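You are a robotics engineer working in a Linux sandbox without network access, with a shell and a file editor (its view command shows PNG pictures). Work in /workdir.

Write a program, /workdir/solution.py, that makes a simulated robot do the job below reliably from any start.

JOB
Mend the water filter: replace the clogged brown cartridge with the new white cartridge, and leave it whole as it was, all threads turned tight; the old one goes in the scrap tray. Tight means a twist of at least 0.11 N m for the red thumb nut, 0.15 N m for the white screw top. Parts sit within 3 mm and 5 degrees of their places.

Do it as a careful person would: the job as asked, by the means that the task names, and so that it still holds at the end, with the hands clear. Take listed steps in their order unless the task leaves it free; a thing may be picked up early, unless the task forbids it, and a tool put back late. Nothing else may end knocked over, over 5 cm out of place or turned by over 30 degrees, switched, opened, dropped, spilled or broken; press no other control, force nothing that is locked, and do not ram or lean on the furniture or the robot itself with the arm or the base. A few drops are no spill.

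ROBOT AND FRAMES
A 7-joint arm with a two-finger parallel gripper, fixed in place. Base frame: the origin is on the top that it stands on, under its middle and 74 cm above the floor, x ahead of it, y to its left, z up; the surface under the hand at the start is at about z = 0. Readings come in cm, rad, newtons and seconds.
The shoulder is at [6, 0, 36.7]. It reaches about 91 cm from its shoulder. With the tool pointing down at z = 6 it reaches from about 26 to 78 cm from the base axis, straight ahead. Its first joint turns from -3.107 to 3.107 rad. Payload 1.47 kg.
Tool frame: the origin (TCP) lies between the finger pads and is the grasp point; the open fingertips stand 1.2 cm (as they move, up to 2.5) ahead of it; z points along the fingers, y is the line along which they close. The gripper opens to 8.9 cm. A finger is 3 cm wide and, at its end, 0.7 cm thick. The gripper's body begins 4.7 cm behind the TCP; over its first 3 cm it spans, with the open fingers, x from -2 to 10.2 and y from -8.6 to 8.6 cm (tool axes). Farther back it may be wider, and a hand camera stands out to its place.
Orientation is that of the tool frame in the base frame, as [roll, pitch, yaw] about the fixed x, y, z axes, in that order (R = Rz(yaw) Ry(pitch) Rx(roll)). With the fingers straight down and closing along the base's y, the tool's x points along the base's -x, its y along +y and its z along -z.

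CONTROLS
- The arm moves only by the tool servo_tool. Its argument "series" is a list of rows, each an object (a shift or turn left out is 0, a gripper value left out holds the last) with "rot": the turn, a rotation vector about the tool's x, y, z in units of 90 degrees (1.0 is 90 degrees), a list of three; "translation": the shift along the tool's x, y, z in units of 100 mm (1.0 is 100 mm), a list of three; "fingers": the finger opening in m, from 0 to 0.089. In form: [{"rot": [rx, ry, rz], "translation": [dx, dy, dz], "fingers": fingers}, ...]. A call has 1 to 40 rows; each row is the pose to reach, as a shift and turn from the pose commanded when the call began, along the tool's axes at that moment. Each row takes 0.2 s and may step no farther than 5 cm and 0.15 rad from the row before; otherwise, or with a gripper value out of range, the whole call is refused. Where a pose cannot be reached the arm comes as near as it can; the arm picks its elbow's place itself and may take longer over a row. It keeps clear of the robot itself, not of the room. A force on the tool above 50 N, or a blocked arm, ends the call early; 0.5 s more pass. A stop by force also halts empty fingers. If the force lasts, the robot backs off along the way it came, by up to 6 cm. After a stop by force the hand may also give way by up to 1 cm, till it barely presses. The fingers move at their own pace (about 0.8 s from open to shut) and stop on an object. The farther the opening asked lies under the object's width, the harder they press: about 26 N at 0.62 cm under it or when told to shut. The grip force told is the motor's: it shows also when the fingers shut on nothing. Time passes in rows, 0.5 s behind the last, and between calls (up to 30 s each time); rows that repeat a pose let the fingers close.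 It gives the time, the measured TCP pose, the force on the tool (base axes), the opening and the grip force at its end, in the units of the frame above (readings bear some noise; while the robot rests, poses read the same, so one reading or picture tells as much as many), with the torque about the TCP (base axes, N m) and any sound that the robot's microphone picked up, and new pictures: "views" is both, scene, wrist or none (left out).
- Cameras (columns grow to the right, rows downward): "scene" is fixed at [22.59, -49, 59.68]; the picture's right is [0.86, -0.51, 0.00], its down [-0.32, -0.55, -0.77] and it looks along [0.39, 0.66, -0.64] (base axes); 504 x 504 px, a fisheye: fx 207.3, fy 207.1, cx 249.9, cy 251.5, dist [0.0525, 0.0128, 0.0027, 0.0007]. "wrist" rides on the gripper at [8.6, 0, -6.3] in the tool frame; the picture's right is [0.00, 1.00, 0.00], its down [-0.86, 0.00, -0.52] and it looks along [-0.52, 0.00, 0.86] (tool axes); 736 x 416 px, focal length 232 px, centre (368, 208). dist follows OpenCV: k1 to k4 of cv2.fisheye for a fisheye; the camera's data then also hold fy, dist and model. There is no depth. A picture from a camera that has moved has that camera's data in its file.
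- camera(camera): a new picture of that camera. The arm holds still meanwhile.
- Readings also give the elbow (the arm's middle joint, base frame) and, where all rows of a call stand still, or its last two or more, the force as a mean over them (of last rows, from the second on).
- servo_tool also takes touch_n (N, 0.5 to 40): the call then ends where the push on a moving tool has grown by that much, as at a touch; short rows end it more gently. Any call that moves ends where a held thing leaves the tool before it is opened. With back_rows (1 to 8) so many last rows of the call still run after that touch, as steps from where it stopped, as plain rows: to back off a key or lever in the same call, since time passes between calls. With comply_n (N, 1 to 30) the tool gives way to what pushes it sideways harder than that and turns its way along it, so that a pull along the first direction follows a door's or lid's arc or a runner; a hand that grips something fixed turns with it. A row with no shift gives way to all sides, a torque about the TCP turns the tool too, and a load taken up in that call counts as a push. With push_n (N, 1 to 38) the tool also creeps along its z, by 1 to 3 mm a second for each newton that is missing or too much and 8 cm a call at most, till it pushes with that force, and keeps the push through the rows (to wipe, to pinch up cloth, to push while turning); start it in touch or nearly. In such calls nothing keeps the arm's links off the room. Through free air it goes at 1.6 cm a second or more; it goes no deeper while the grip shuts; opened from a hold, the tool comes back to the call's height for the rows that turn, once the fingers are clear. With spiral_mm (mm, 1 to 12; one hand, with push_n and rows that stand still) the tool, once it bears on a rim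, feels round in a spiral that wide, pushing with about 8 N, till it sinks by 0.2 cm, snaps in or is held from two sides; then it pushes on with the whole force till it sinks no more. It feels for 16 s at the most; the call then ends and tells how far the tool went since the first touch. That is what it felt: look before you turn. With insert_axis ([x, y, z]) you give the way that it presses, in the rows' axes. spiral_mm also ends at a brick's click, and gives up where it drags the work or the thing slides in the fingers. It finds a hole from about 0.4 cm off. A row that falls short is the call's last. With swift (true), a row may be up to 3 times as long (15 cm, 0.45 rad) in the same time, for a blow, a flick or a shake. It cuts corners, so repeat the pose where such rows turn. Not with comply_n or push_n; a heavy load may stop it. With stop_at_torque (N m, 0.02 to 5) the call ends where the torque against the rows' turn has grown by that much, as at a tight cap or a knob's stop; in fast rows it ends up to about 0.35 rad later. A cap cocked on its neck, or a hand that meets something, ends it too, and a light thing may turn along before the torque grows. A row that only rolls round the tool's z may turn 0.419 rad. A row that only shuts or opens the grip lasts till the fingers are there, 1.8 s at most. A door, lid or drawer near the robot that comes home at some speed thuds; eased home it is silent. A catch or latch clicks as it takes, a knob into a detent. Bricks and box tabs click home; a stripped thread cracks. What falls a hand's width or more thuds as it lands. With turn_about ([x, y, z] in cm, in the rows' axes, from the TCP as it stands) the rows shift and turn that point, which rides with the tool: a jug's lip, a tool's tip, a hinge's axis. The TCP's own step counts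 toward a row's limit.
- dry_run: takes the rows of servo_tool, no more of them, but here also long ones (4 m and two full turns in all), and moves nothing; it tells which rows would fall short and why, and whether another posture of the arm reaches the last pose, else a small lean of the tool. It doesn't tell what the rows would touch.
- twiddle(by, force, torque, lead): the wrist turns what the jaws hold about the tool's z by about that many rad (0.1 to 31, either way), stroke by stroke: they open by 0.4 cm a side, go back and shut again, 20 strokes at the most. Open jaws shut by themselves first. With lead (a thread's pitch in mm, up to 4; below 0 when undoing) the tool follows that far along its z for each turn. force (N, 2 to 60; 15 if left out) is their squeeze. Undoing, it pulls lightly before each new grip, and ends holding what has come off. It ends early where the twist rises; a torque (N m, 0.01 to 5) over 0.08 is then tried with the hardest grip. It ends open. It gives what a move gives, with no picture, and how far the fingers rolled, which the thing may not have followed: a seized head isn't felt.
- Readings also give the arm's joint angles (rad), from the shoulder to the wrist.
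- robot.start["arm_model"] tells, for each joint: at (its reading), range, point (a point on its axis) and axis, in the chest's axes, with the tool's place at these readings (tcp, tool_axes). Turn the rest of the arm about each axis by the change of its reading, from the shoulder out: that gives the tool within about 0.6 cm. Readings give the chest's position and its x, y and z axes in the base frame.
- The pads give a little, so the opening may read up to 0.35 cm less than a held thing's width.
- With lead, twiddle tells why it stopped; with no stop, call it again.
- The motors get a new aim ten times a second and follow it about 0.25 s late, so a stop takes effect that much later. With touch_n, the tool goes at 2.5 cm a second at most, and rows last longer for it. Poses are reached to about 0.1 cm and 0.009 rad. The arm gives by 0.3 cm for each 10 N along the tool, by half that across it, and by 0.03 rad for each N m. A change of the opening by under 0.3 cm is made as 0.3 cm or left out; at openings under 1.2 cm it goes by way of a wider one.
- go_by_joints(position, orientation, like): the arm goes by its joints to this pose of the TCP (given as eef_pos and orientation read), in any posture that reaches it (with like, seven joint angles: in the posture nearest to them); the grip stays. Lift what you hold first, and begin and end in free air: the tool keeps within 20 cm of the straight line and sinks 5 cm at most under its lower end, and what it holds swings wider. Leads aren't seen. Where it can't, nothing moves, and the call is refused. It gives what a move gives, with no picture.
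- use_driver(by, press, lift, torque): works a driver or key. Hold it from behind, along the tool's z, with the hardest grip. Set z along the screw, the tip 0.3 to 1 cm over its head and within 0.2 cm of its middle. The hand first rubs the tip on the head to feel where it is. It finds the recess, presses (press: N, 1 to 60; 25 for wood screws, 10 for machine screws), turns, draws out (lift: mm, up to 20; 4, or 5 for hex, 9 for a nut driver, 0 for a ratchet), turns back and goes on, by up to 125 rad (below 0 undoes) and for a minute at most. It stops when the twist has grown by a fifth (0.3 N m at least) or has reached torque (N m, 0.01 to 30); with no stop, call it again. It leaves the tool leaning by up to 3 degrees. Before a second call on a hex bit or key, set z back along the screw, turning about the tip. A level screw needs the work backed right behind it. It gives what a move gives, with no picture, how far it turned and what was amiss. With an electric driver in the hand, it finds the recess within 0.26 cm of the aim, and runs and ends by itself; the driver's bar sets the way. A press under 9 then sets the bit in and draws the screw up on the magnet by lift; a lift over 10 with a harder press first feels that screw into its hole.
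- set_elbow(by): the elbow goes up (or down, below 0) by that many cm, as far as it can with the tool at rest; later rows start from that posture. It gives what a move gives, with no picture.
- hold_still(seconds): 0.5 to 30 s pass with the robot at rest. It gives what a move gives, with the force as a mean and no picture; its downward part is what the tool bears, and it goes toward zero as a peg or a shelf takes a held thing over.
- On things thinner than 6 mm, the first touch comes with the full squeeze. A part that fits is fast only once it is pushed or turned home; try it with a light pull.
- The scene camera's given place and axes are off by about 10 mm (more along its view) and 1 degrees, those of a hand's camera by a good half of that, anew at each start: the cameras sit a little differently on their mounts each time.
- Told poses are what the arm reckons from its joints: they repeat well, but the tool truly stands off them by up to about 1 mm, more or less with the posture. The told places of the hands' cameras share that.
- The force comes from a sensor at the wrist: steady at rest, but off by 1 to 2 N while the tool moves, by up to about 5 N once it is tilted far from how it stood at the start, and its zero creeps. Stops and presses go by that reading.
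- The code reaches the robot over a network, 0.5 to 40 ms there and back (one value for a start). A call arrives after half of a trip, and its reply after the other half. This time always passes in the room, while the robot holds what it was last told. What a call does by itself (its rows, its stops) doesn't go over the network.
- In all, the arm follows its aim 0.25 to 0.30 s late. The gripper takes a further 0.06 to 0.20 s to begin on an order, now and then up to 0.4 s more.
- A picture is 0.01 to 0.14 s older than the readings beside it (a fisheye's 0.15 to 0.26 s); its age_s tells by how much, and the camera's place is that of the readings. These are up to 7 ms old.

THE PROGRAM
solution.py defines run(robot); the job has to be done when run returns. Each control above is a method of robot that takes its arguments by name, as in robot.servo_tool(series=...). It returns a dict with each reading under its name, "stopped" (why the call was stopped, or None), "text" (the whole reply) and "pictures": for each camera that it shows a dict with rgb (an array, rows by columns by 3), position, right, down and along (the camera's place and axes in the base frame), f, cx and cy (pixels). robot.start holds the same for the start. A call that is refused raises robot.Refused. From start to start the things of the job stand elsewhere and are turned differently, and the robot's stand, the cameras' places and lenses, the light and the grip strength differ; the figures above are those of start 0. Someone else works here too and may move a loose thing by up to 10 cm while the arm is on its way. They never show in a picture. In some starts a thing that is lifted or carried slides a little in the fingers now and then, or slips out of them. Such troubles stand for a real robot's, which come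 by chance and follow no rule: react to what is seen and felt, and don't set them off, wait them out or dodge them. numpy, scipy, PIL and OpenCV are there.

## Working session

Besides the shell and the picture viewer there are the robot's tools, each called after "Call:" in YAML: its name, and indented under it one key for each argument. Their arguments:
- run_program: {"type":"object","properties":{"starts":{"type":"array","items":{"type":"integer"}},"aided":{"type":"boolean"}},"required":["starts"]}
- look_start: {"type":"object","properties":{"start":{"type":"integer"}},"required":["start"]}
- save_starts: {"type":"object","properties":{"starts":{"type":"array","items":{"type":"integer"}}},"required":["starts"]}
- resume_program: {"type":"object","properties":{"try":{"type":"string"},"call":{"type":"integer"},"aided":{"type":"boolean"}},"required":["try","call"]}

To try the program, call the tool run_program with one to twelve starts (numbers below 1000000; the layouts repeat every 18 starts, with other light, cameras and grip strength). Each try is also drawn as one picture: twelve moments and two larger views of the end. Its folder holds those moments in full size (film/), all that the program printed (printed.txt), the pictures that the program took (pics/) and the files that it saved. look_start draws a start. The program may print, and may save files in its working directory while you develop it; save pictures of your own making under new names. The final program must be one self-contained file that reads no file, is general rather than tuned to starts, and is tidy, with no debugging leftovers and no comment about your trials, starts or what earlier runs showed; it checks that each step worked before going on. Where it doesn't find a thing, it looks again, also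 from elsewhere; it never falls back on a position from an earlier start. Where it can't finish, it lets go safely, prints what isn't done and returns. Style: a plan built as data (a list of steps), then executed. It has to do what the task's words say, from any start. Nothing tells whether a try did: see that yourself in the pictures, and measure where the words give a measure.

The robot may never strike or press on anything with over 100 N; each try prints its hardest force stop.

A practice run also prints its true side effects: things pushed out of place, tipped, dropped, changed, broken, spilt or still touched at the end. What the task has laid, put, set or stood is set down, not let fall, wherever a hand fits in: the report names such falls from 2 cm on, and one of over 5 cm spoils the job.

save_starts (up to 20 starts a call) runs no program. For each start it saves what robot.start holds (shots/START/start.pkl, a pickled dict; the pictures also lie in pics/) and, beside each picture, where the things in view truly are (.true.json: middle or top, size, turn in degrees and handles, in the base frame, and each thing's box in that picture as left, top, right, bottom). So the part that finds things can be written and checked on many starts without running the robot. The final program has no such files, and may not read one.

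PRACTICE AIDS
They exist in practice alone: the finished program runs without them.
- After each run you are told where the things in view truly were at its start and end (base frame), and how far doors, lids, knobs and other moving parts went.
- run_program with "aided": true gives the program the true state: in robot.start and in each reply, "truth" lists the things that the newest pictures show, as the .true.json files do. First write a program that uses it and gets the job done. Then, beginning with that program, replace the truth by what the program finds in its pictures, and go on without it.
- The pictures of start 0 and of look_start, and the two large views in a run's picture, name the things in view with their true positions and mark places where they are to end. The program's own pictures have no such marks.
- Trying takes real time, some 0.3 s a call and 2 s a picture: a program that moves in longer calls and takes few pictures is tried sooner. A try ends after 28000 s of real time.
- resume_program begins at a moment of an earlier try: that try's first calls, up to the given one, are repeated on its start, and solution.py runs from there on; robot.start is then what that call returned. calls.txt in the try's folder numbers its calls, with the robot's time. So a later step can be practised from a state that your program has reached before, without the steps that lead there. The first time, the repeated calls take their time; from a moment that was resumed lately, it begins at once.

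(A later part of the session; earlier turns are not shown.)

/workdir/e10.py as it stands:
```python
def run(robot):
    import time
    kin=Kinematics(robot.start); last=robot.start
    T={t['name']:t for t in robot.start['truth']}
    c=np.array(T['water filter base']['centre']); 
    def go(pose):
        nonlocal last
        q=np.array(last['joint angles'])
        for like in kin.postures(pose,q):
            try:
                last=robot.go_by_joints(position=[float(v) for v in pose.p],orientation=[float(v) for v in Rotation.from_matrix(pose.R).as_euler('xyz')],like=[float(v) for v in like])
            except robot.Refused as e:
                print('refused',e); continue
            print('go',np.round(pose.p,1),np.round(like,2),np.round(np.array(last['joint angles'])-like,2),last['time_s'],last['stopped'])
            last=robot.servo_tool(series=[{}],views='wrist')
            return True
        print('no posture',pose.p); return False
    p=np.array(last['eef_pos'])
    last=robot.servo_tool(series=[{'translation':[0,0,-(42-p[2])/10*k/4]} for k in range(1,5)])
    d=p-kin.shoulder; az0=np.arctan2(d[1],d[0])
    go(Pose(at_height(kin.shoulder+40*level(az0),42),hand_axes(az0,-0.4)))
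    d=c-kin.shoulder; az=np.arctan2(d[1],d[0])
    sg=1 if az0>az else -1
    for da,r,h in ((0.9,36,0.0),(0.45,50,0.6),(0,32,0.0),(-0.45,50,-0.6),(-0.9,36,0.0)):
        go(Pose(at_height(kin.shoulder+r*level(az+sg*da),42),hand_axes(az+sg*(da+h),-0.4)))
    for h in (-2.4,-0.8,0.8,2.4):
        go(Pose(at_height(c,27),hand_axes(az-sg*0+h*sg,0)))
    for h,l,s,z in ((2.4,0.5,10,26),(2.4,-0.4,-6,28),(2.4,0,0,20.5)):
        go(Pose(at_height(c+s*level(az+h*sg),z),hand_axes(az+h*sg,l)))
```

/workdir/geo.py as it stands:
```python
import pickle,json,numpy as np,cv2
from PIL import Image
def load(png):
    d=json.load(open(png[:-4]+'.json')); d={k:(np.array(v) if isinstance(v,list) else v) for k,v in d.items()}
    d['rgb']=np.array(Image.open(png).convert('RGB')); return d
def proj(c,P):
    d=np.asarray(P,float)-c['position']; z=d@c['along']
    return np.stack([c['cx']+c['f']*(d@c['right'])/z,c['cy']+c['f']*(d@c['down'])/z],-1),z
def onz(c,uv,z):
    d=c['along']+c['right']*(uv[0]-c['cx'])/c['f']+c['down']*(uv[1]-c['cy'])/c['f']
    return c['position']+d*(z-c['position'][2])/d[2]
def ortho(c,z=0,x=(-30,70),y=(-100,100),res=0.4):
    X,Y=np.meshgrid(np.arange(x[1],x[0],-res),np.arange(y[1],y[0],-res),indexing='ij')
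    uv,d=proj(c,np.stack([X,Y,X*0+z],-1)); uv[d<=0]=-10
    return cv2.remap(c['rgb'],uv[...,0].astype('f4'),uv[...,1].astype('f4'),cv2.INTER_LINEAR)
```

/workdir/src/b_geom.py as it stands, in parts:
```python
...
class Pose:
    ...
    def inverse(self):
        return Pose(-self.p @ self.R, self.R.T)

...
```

View /workdir/v/a.png

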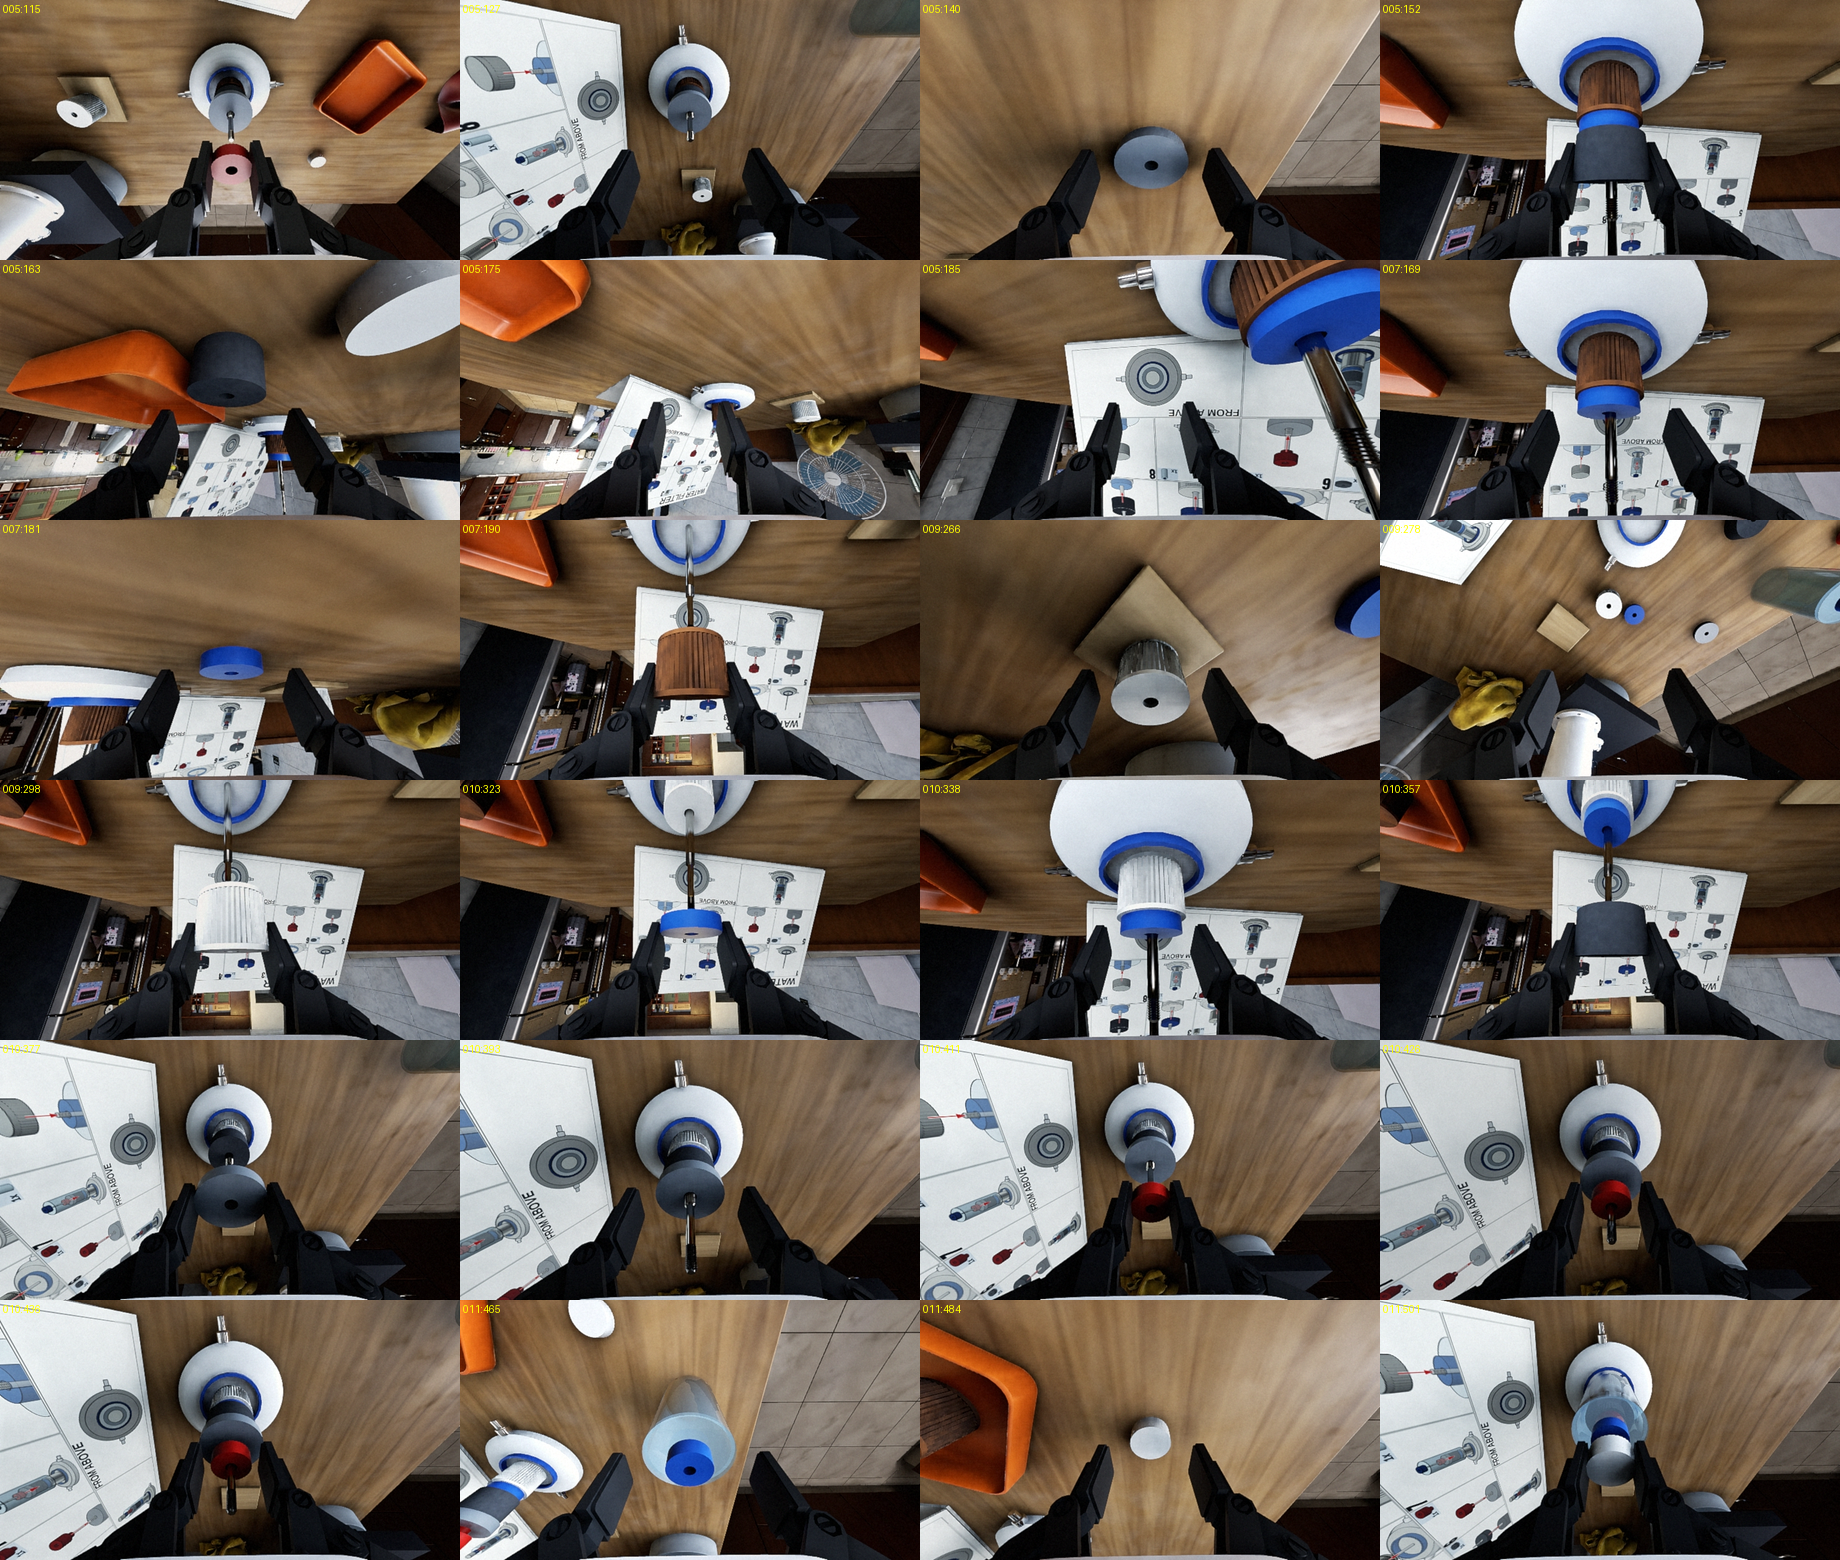

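```bash
cd /workdir && python3 - <<'E'
import numpy as np,glob,cv2
from geo import *
from PIL import Image, ImageDraw
ims=[]
for f,box in (('runs/012_start0/pics/000_wrist.png',(520,0,736,260)),('runs/012_start6/pics/011_wrist.png',(250,200,560,416)),('runs/012_start5/pics/006_wrist.png',(330,220,640,416)),('runs/009_start0/pics/278_wrist.png',(220,220,520,416)),('runs/012_start3/pics/006_wrist.png',(220,280,500,416)),('runs/012_start13/pics/006_wrist.png',(380,240,640,416))):
    im=np.array(Image.open(f).convert('RGB').crop(box)).astype(float)/255
    im=Image.fromarray((im**0.5*255).astype('u1')).resize(((box[2]-box[0])*2,(box[3]-box[1])*2),Image.LANCZOS)
    d=ImageDraw.Draw(im)
    for x in range(box[0]//20*20+20,box[2],20): d.line([((x-box[0])*2,0),((x-box[0])*2,6)],fill='yellow'); d.text(((x-box[0])*2-8,7),str(x),fill='yellow')
    for y in range(box[1]//20*20+20,box[3],20): d.line([(0,(y-box[1])*2),(6,(y-box[1])*2)],fill='yellow'); d.text((8,(y-box[1])*2-5),str(y),fill='yellow')
    c=Image.new('RGB',(620,520)); c.paste(im,(0,0)); ims.append(np.array(c))
Image.fromarray(np.vstack([np.hstack(ims[:3]),np.hstack(ims[3:])[:400]])).save('v/a.png')
E
```

```text
(no output)
```

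View /workdir/v/a.png

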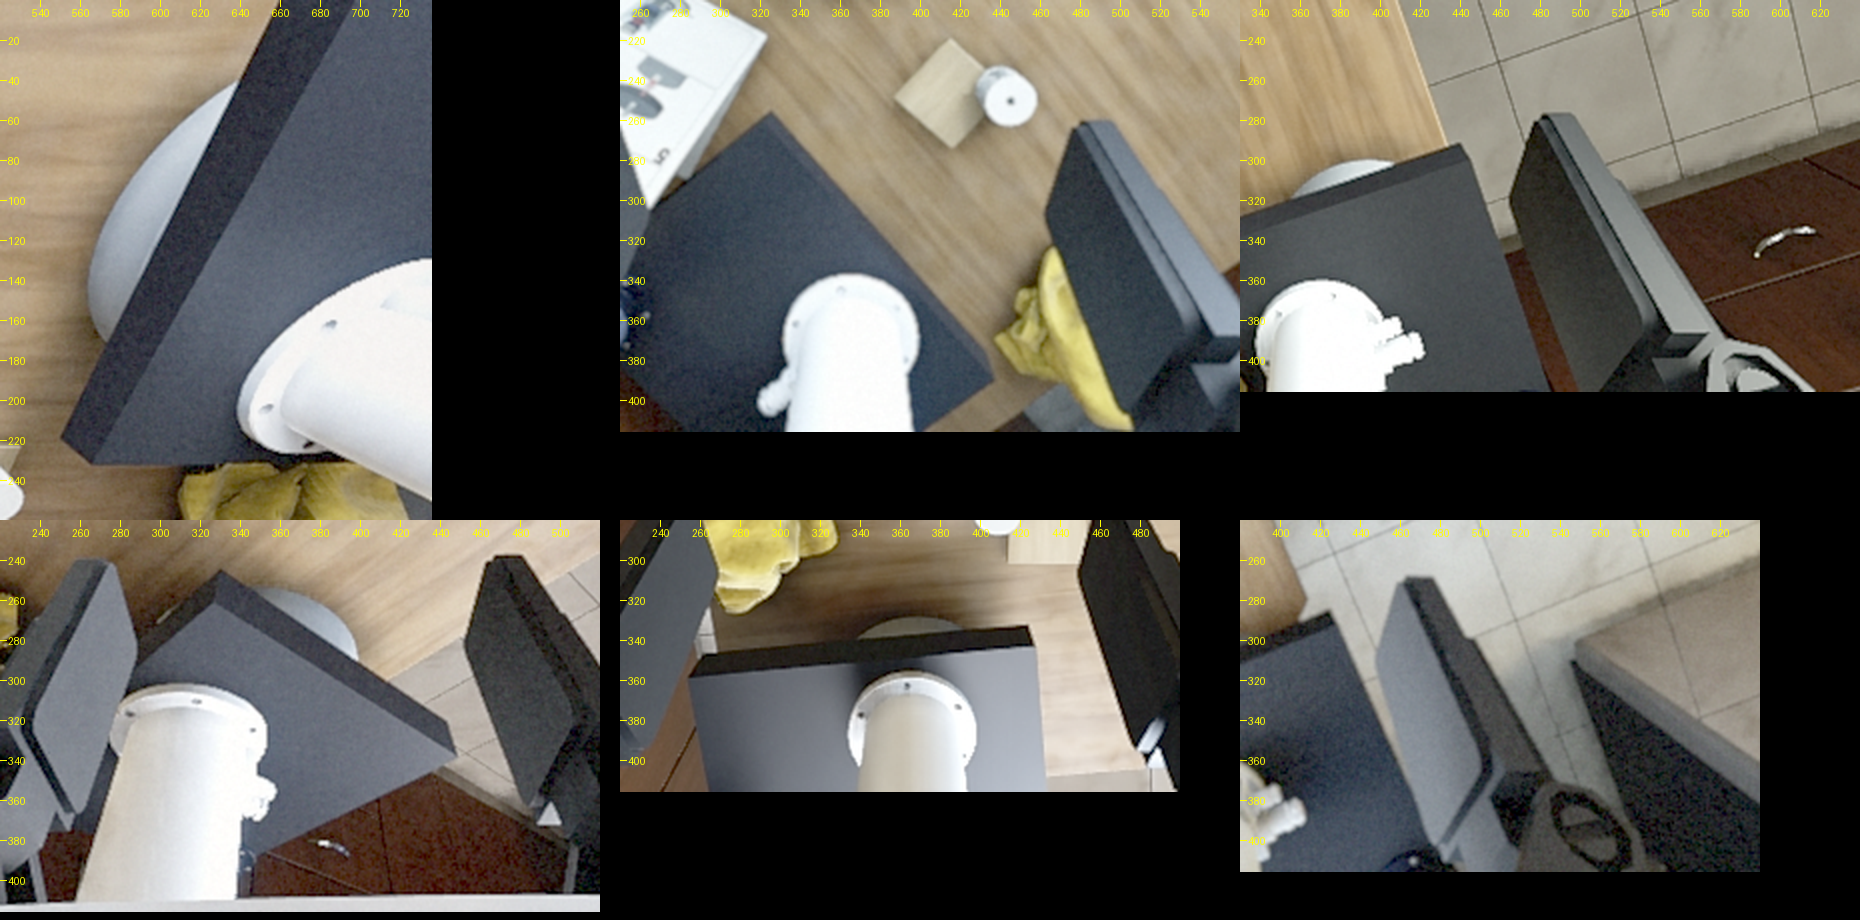

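```bash
cd /workdir && python3 - <<'E'
import numpy as np
from geo import *
np.set_printoptions(precision=1,suppress=True)
for f,pts in (('runs/012_start0/pics/000_wrist.png',[(565,232)]),('runs/012_start6/pics/011_wrist.png',[(326,260),(434,391)]),('runs/012_start5/pics/006_wrist.png',[(443,300)]),('runs/009_start0/pics/278_wrist.png',[(326,263),(448,337)]),('runs/012_start3/pics/006_wrist.png',[(254,359),(426,342)]),('runs/012_start13/pics/006_wrist.png',[(427,294)])):
    c=load(f)
    for p in pts: print(f[5:],[onz(c,p,z) for z in (8.2,10)])
E
```

```text
012_start0/pics/000_wrist.png [array([ 13.4, -11.9,   8.2]), array([ 12.1, -13.8,  10. ])]
012_start6/pics/011_wrist.png [array([13.3, 21.4,  8.2]), array([14. , 21.7, 10. ])]
012_start6/pics/011_wrist.png [array([ 11.7, -14.9,   8.2]), array([ 12.4, -13.1,  10. ])]
012_start5/pics/006_wrist.png [array([-13.5, -10.7,   8.2]), array([-13.2, -11.9,  10. ])]
009_start0/pics/278_wrist.png [array([ 13.7, -12. ,   8.2]), array([ 14.6, -13.6,  10. ])]
009_start0/pics/278_wrist.png [array([-13.9, -13.2,   8.2]), array([-11. , -14.7,  10. ])]
012_start3/pics/006_wrist.png [array([12.2, 23. ,  8.2]), array([13.7, 21.9, 10. ])]
012_start3/pics/006_wrist.png [array([ 12.4, -12.6,   8.2]), array([ 13.8, -12.2,  10. ])]
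012_start13/pics/006_wrist.png [array([-12.2, -11.5,   8.2]), array([-12.1, -12.5,  10. ])]
```

```bash
cd /workdir && python3 - <<'E'
import pickle,numpy as np
from scipy.spatial.transform import Rotation as R
np.set_printoptions(precision=3,suppress=True)
for s in (0,1,2,5,13,20,31):
    st=pickle.load(open(f'shots/{s}/start.pkl','rb')); p=st['pictures']['wrist']
    Rt=R.from_euler('xyz',st['orientation']).as_matrix()
    print(s,(np.array(p['position'])-st['eef_pos'])@Rt,np.array(p['along'])@Rt,np.array(p['right'])@Rt,p['f'],p['cx'],p['cy'])
print(st.keys(), p.keys())
E
head -20 runs/012_start0/calls.txt | cut -c1-200; tail -5 runs/012_start0/printed.txt | cut -c1-300
```

```text
0 [ 8.61   0.016 -6.38 ] [-0.519 -0.     0.855] [0.    1.    0.001] 232.1 368.0 208.0
1 [ 8.63  -0.003 -6.39 ] [-0.517  0.001  0.856] [ 0.001  1.    -0.   ] 232.1 368.0 208.0
2 [ 8.593  0.015 -6.403] [-0.518 -0.001  0.856] [-0.001  1.    -0.   ] 232.1 368.0 208.0
5 [ 8.59  -0.017 -6.42 ] [-0.517  0.     0.856] [0. 1. 0.] 232.1 368.0 208.0
13 [ 8.62   0.008 -6.42 ] [-0.518  0.     0.855] [0.001 1.    0.   ] 232.1 368.0 208.0
20 [ 8.63  0.02 -6.4 ] [-0.517  0.     0.856] [0.002 1.    0.001] 232.1 368.0 208.0
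31 [ 8.63   0.018 -6.4  ] [-0.516 -0.002  0.856] [0.    1.    0.002] 232.1 368.0 208.0
dict_keys(['stopped', 'text', 'time_s', 'eef_pos', 'orientation', 'contact_force', 'ft_torque', 'gripper_width', 'gripper_force', 'joint angles', 'elbow', 'chest position', 'chest axes', 'pictures', 'arm_model']) dict_keys(['position', 'right', 'down', 'along', 'f', 'cx', 'cy', 'age_s', 'rgb'])
1 1.4 s servo_tool
2 3.6 s go_by_joints
3 4.4 s servo_tool
4 5.6 s go_by_joints
5 6.4 s servo_tool
6 8.7 s go_by_joints
7 10.2 s servo_tool
8 12.9 s go_by_joints
9 13.7 s servo_tool
10 15.8 s go_by_joints
11 16.5 s servo_tool
12 20.3 s go_by_joints
13 21.1 s servo_tool
14 23.6 s go_by_joints
15 24.4 s servo_tool
16 27.0 s go_by_joints
17 27.8 s servo_tool
18 30.4 s go_by_joints
19 31.1 s servo_tool
20 32.9 s go_by_joints
go [ 25.7 -40.6  27. ] [-1.02  0.01 -0.1   2.21  0.    0.93  0.8 ] [ 0.03 -0.   -0.03  0.   -0.    0.   -0.  ] 27.0 None
go [ 25.7 -40.6  27. ] [-0.98  0.01 -0.14  2.21  0.    0.93  2.4 ] [ 0.03 -0.   -0.03  0.    0.    0.   -0.  ] 30.4 None
go [ 16.4 -36.9  26. ] [-1.53 -0.32  0.06  2.66  0.75  0.7   1.49] [ 0.04  0.   -0.04  0.   -0.01 -0.01  0.01] 32.9 None
go [ 31.3 -42.8  28. ] [-0.78  0.41 -0.19  1.63 -0.15  1.45  2.59] [ 0.  0. -0. -0. -0.  0.  0.] 35.7 None
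go [ 25.7 -40.6  20.5] [-0.91  0.12 -0.21  2.28  0.04  0.74  2.37] [ 0.01  0.   -0.01 -0.   -0.    0.    0.  ] 38.0 None
```

```bash
cd /workdir && cat > dev.py <<'E'
# dev-only helpers: load sources and recorded pictures
import glob,json,pickle,numpy as np,cv2,sys,os
from PIL import Image, ImageDraw
np.set_printoptions(precision=3,suppress=True,linewidth=200)
src=''.join(open(f).read() for f in sorted(glob.glob('/workdir/src/*.py')))
open('/tmp/S.py','w').write(src); sys.path.insert(0,'/tmp')
import S
from S import *
MT=Pose(np.array([8.61,0,-6.39]),np.array([[0,1,0],[-0.8557,0,-0.5175],[-0.5175,0,0.8557]]).T)
def reply_of(png,w=8.88):
    d=json.load(open(png[:-4]+'.json')); d['rgb']=np.array(Image.open(png).convert('RGB'))
    cam=Pose(np.array(d['position']),np.column_stack([d['right'],d['down'],d['along']])); t=cam@MT.inverse()
    return {'pictures':{'wrist':d},'eef_pos':t.p,'orientation':Rotation.from_matrix(t.R).as_euler('xyz'),'gripper_width':w}
def truth(s):
    T={}
    for f in glob.glob(f'shots/{s%18}/pics/*.true.json')+glob.glob(f'shots/{s%18+18}/pics/*.true.json'):
        for t in json.load(open(f))['things']: T.setdefault(t['name'],t)
    return T
def sheet(ims,cols,name='v/a.png'):
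    ims=[np.asarray(i) for i in ims]; ims=[np.dstack([i]*3) if i.ndim==2 else i for i in ims]
    h=max(i.shape[0] for i in ims); w=max(i.shape[1] for i in ims)
    ims=[np.pad(i,((0,h-i.shape[0]),(0,w-i.shape[1]),(0,0))) for i in ims]
    while len(ims)%cols: ims.append(ims[0]*0)
    Image.fromarray(np.vstack([np.hstack(ims[i:i+cols]) for i in range(0,len(ims),cols)]).astype('u1')).save(name)
STARTS=(0,1,2,3,4,5,6,9,12,13,14,17)
E
cat > t1.py <<'E'
from dev import *
from geo import load,proj
import matplotlib; matplotlib.use('Agg'); import matplotlib.pyplot as plt
fig,ax=plt.subplots(3,4,figsize=(16,10))
for a,s in zip(ax.ravel(),STARTS):
    T=truth(s); c=np.array(T['water filter base']['centre']); t=np.array(T['scrap tray']['centre'])
    for f in sorted(glob.glob(f'runs/012_start{s}/pics/*wrist.png')):
        v=load(f); hsv=cv2.cvtColor(cv2.GaussianBlur(v['rgb'].astype('f4')/255,(0,0),1.2),cv2.COLOR_RGB2HSV)
        rng=np.random.default_rng(0)
        def samp(P,col):
            uv,z=proj(v,P); ok=(z>0)&(uv[:,0]>0)&(uv[:,0]<735)&(uv[:,1]>0)&(uv[:,1]<230); uv=uv[ok].astype(int)
            h=hsv[uv[:,1],uv[:,0]]; a.plot((h[:,0]+60)%360-60,h[:,1],'.',ms=1,color=col)
        P=np.c_[rng.uniform(-30,70,1500),rng.uniform(-90,90,1500),np.zeros(1500)]; samp(P,'k')
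        P=np.c_[rng.uniform(-4,4,(60,2))+t[:2],np.zeros(60)]; samp(P,'r')
        an=rng.uniform(0,6.3,40); P=np.c_[6*np.cos(an)+c[0],6*np.sin(an)+c[1],an*0+2.2]; samp(P,'c')
    a.set_xlim(-20,90); a.set_ylim(0,1); a.set_title(s); a.grid()
plt.tight_layout(); plt.savefig('v/a.png',dpi=100)
E
python3 t1.py
```

```text
Traceback (most recent call last):
  File "/workdir/t1.py", line 3, in <module>
    import matplotlib; matplotlib.use('Agg'); import matplotlib.pyplot as plt
    ^^^^^^^^^^^^^^^^^
ModuleNotFoundError: No module named 'matplotlib'
```

View /workdir/v/a.png

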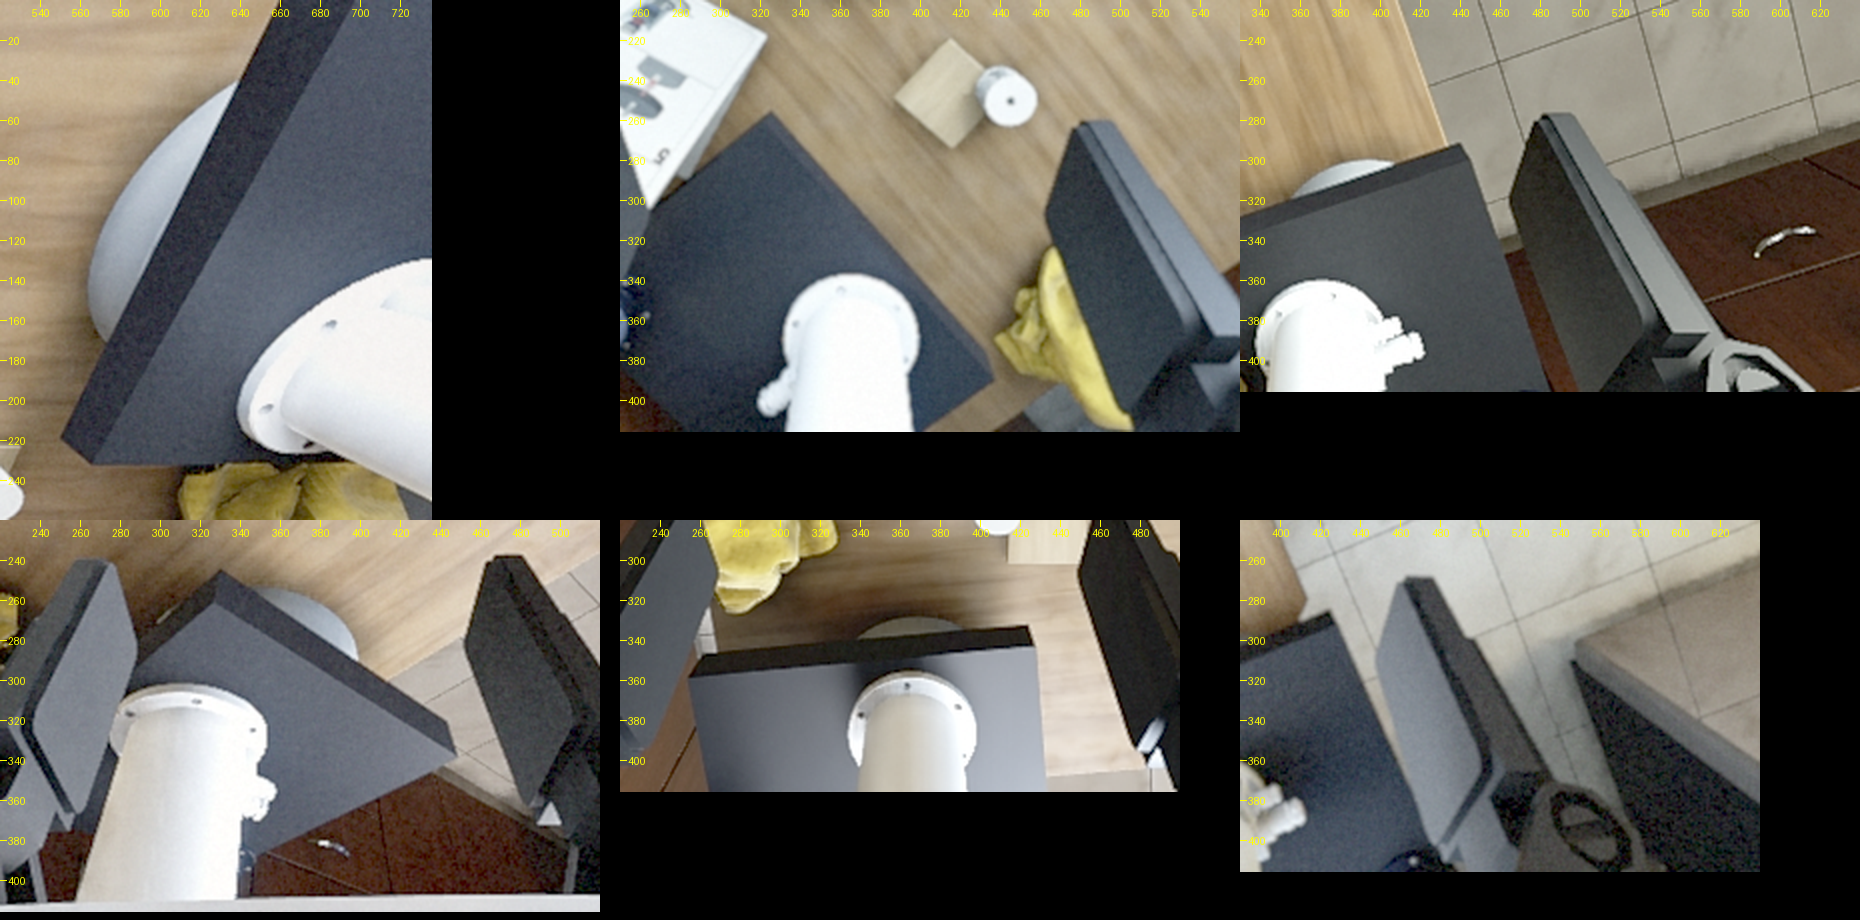

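```bash
cd /workdir && cat > t1.py <<'E'
from dev import *
from geo import load,proj
ims=[]
for s in STARTS:
    im=np.full((250,330,3),255,'u1')
    for h in range(-20,90,10): cv2.line(im,((h+20)*3,0),((h+20)*3,250),(200,200,200)); cv2.putText(im,str(h),((h+20)*3,245),0,0.3,(0,0,255))
    for y in range(0,250,50): cv2.line(im,(0,y),(330,y),(200,200,200))
    cv2.putText(im,str(s),(300,20),0,0.6,(0,0,255))
    T=truth(s); c=np.array(T['water filter base']['centre']); t=np.array(T['scrap tray']['centre'])
    for f in sorted(glob.glob(f'runs/012_start{s}/pics/*wrist.png')):
        v=load(f); hsv=cv2.cvtColor(cv2.GaussianBlur(v['rgb'].astype('f4')/255,(0,0),1.2),cv2.COLOR_RGB2HSV)
        rng=np.random.default_rng(0)
        def samp(P,col):
            uv,z=proj(v,P); ok=(z>0)&(uv[:,0]>0)&(uv[:,0]<735)&(uv[:,1]>0)&(uv[:,1]<230); uv=uv[ok].astype(int)
            h=hsv[uv[:,1],uv[:,0]]; x=(((h[:,0]+60)%360-40)*3).astype(int); y=((1-h[:,1])*249).astype(int); ok=(x>=0)&(x<330); im[y[ok],x[ok]]=col
        P=np.c_[rng.uniform(-30,70,2500),rng.uniform(-90,90,2500),np.zeros(2500)]; samp(P,(0,0,0))
        P=np.c_[rng.uniform(-4,4,(100,2))+t[:2],np.zeros(100)]; samp(P,(255,0,0))
        an=rng.uniform(0,6.3,40); P=np.c_[6*np.cos(an)+c[0],6*np.sin(an)+c[1],an*0+2.2]; samp(P,(0,180,180))
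    ims.append(im)
sheet(ims,4)
E
python3 t1.py
```

```text
Traceback (most recent call last):
  File "/workdir/t1.py", line 9, in <module>
    T=truth(s); c=np.array(T['water filter base']['centre']); t=np.array(T['scrap tray']['centre'])
                                                                         ~^^^^^^^^^^^^^^
KeyError: 'scrap tray'
```

View /workdir/v/a.png

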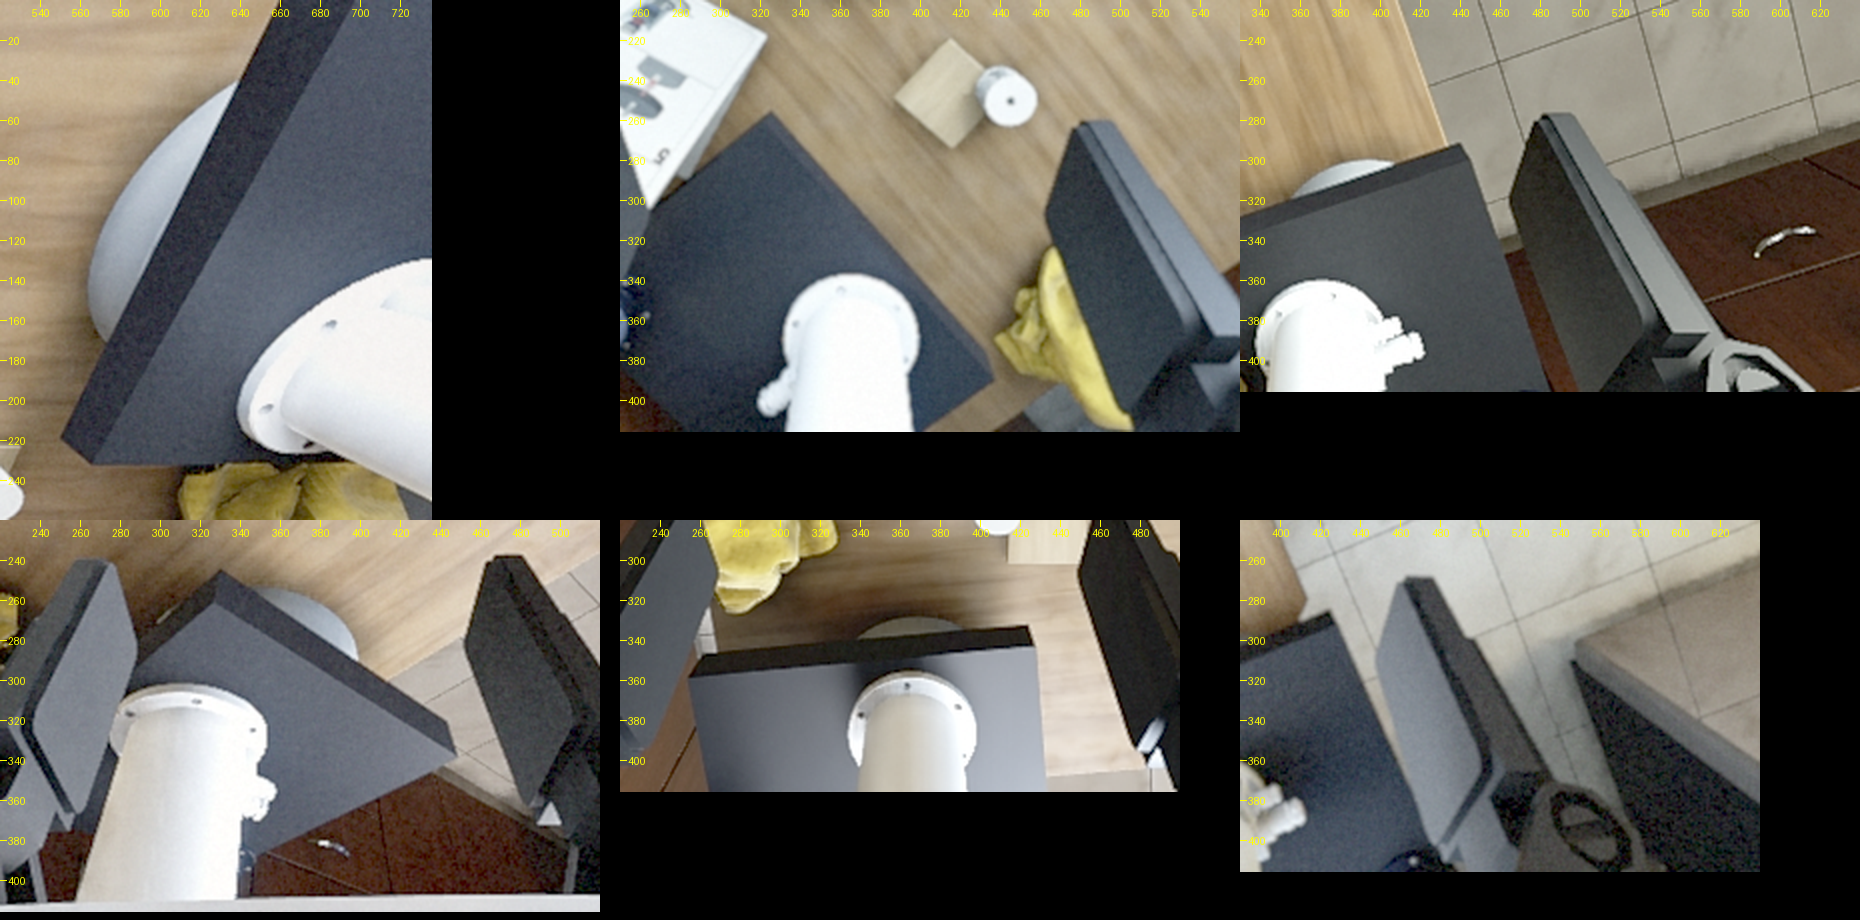

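```bash
cd /workdir && echo "if os.path.exists('v/a.png'): os.remove('v/a.png')" >> dev.py && sed -i "s/t=np.array(T\['scrap tray'\]\['centre'\])/t=np.array(T.get('scrap tray',{'centre':[500,500,0]})['centre'])/" t1.py && python3 t1.py
```

```text
(no output)
```

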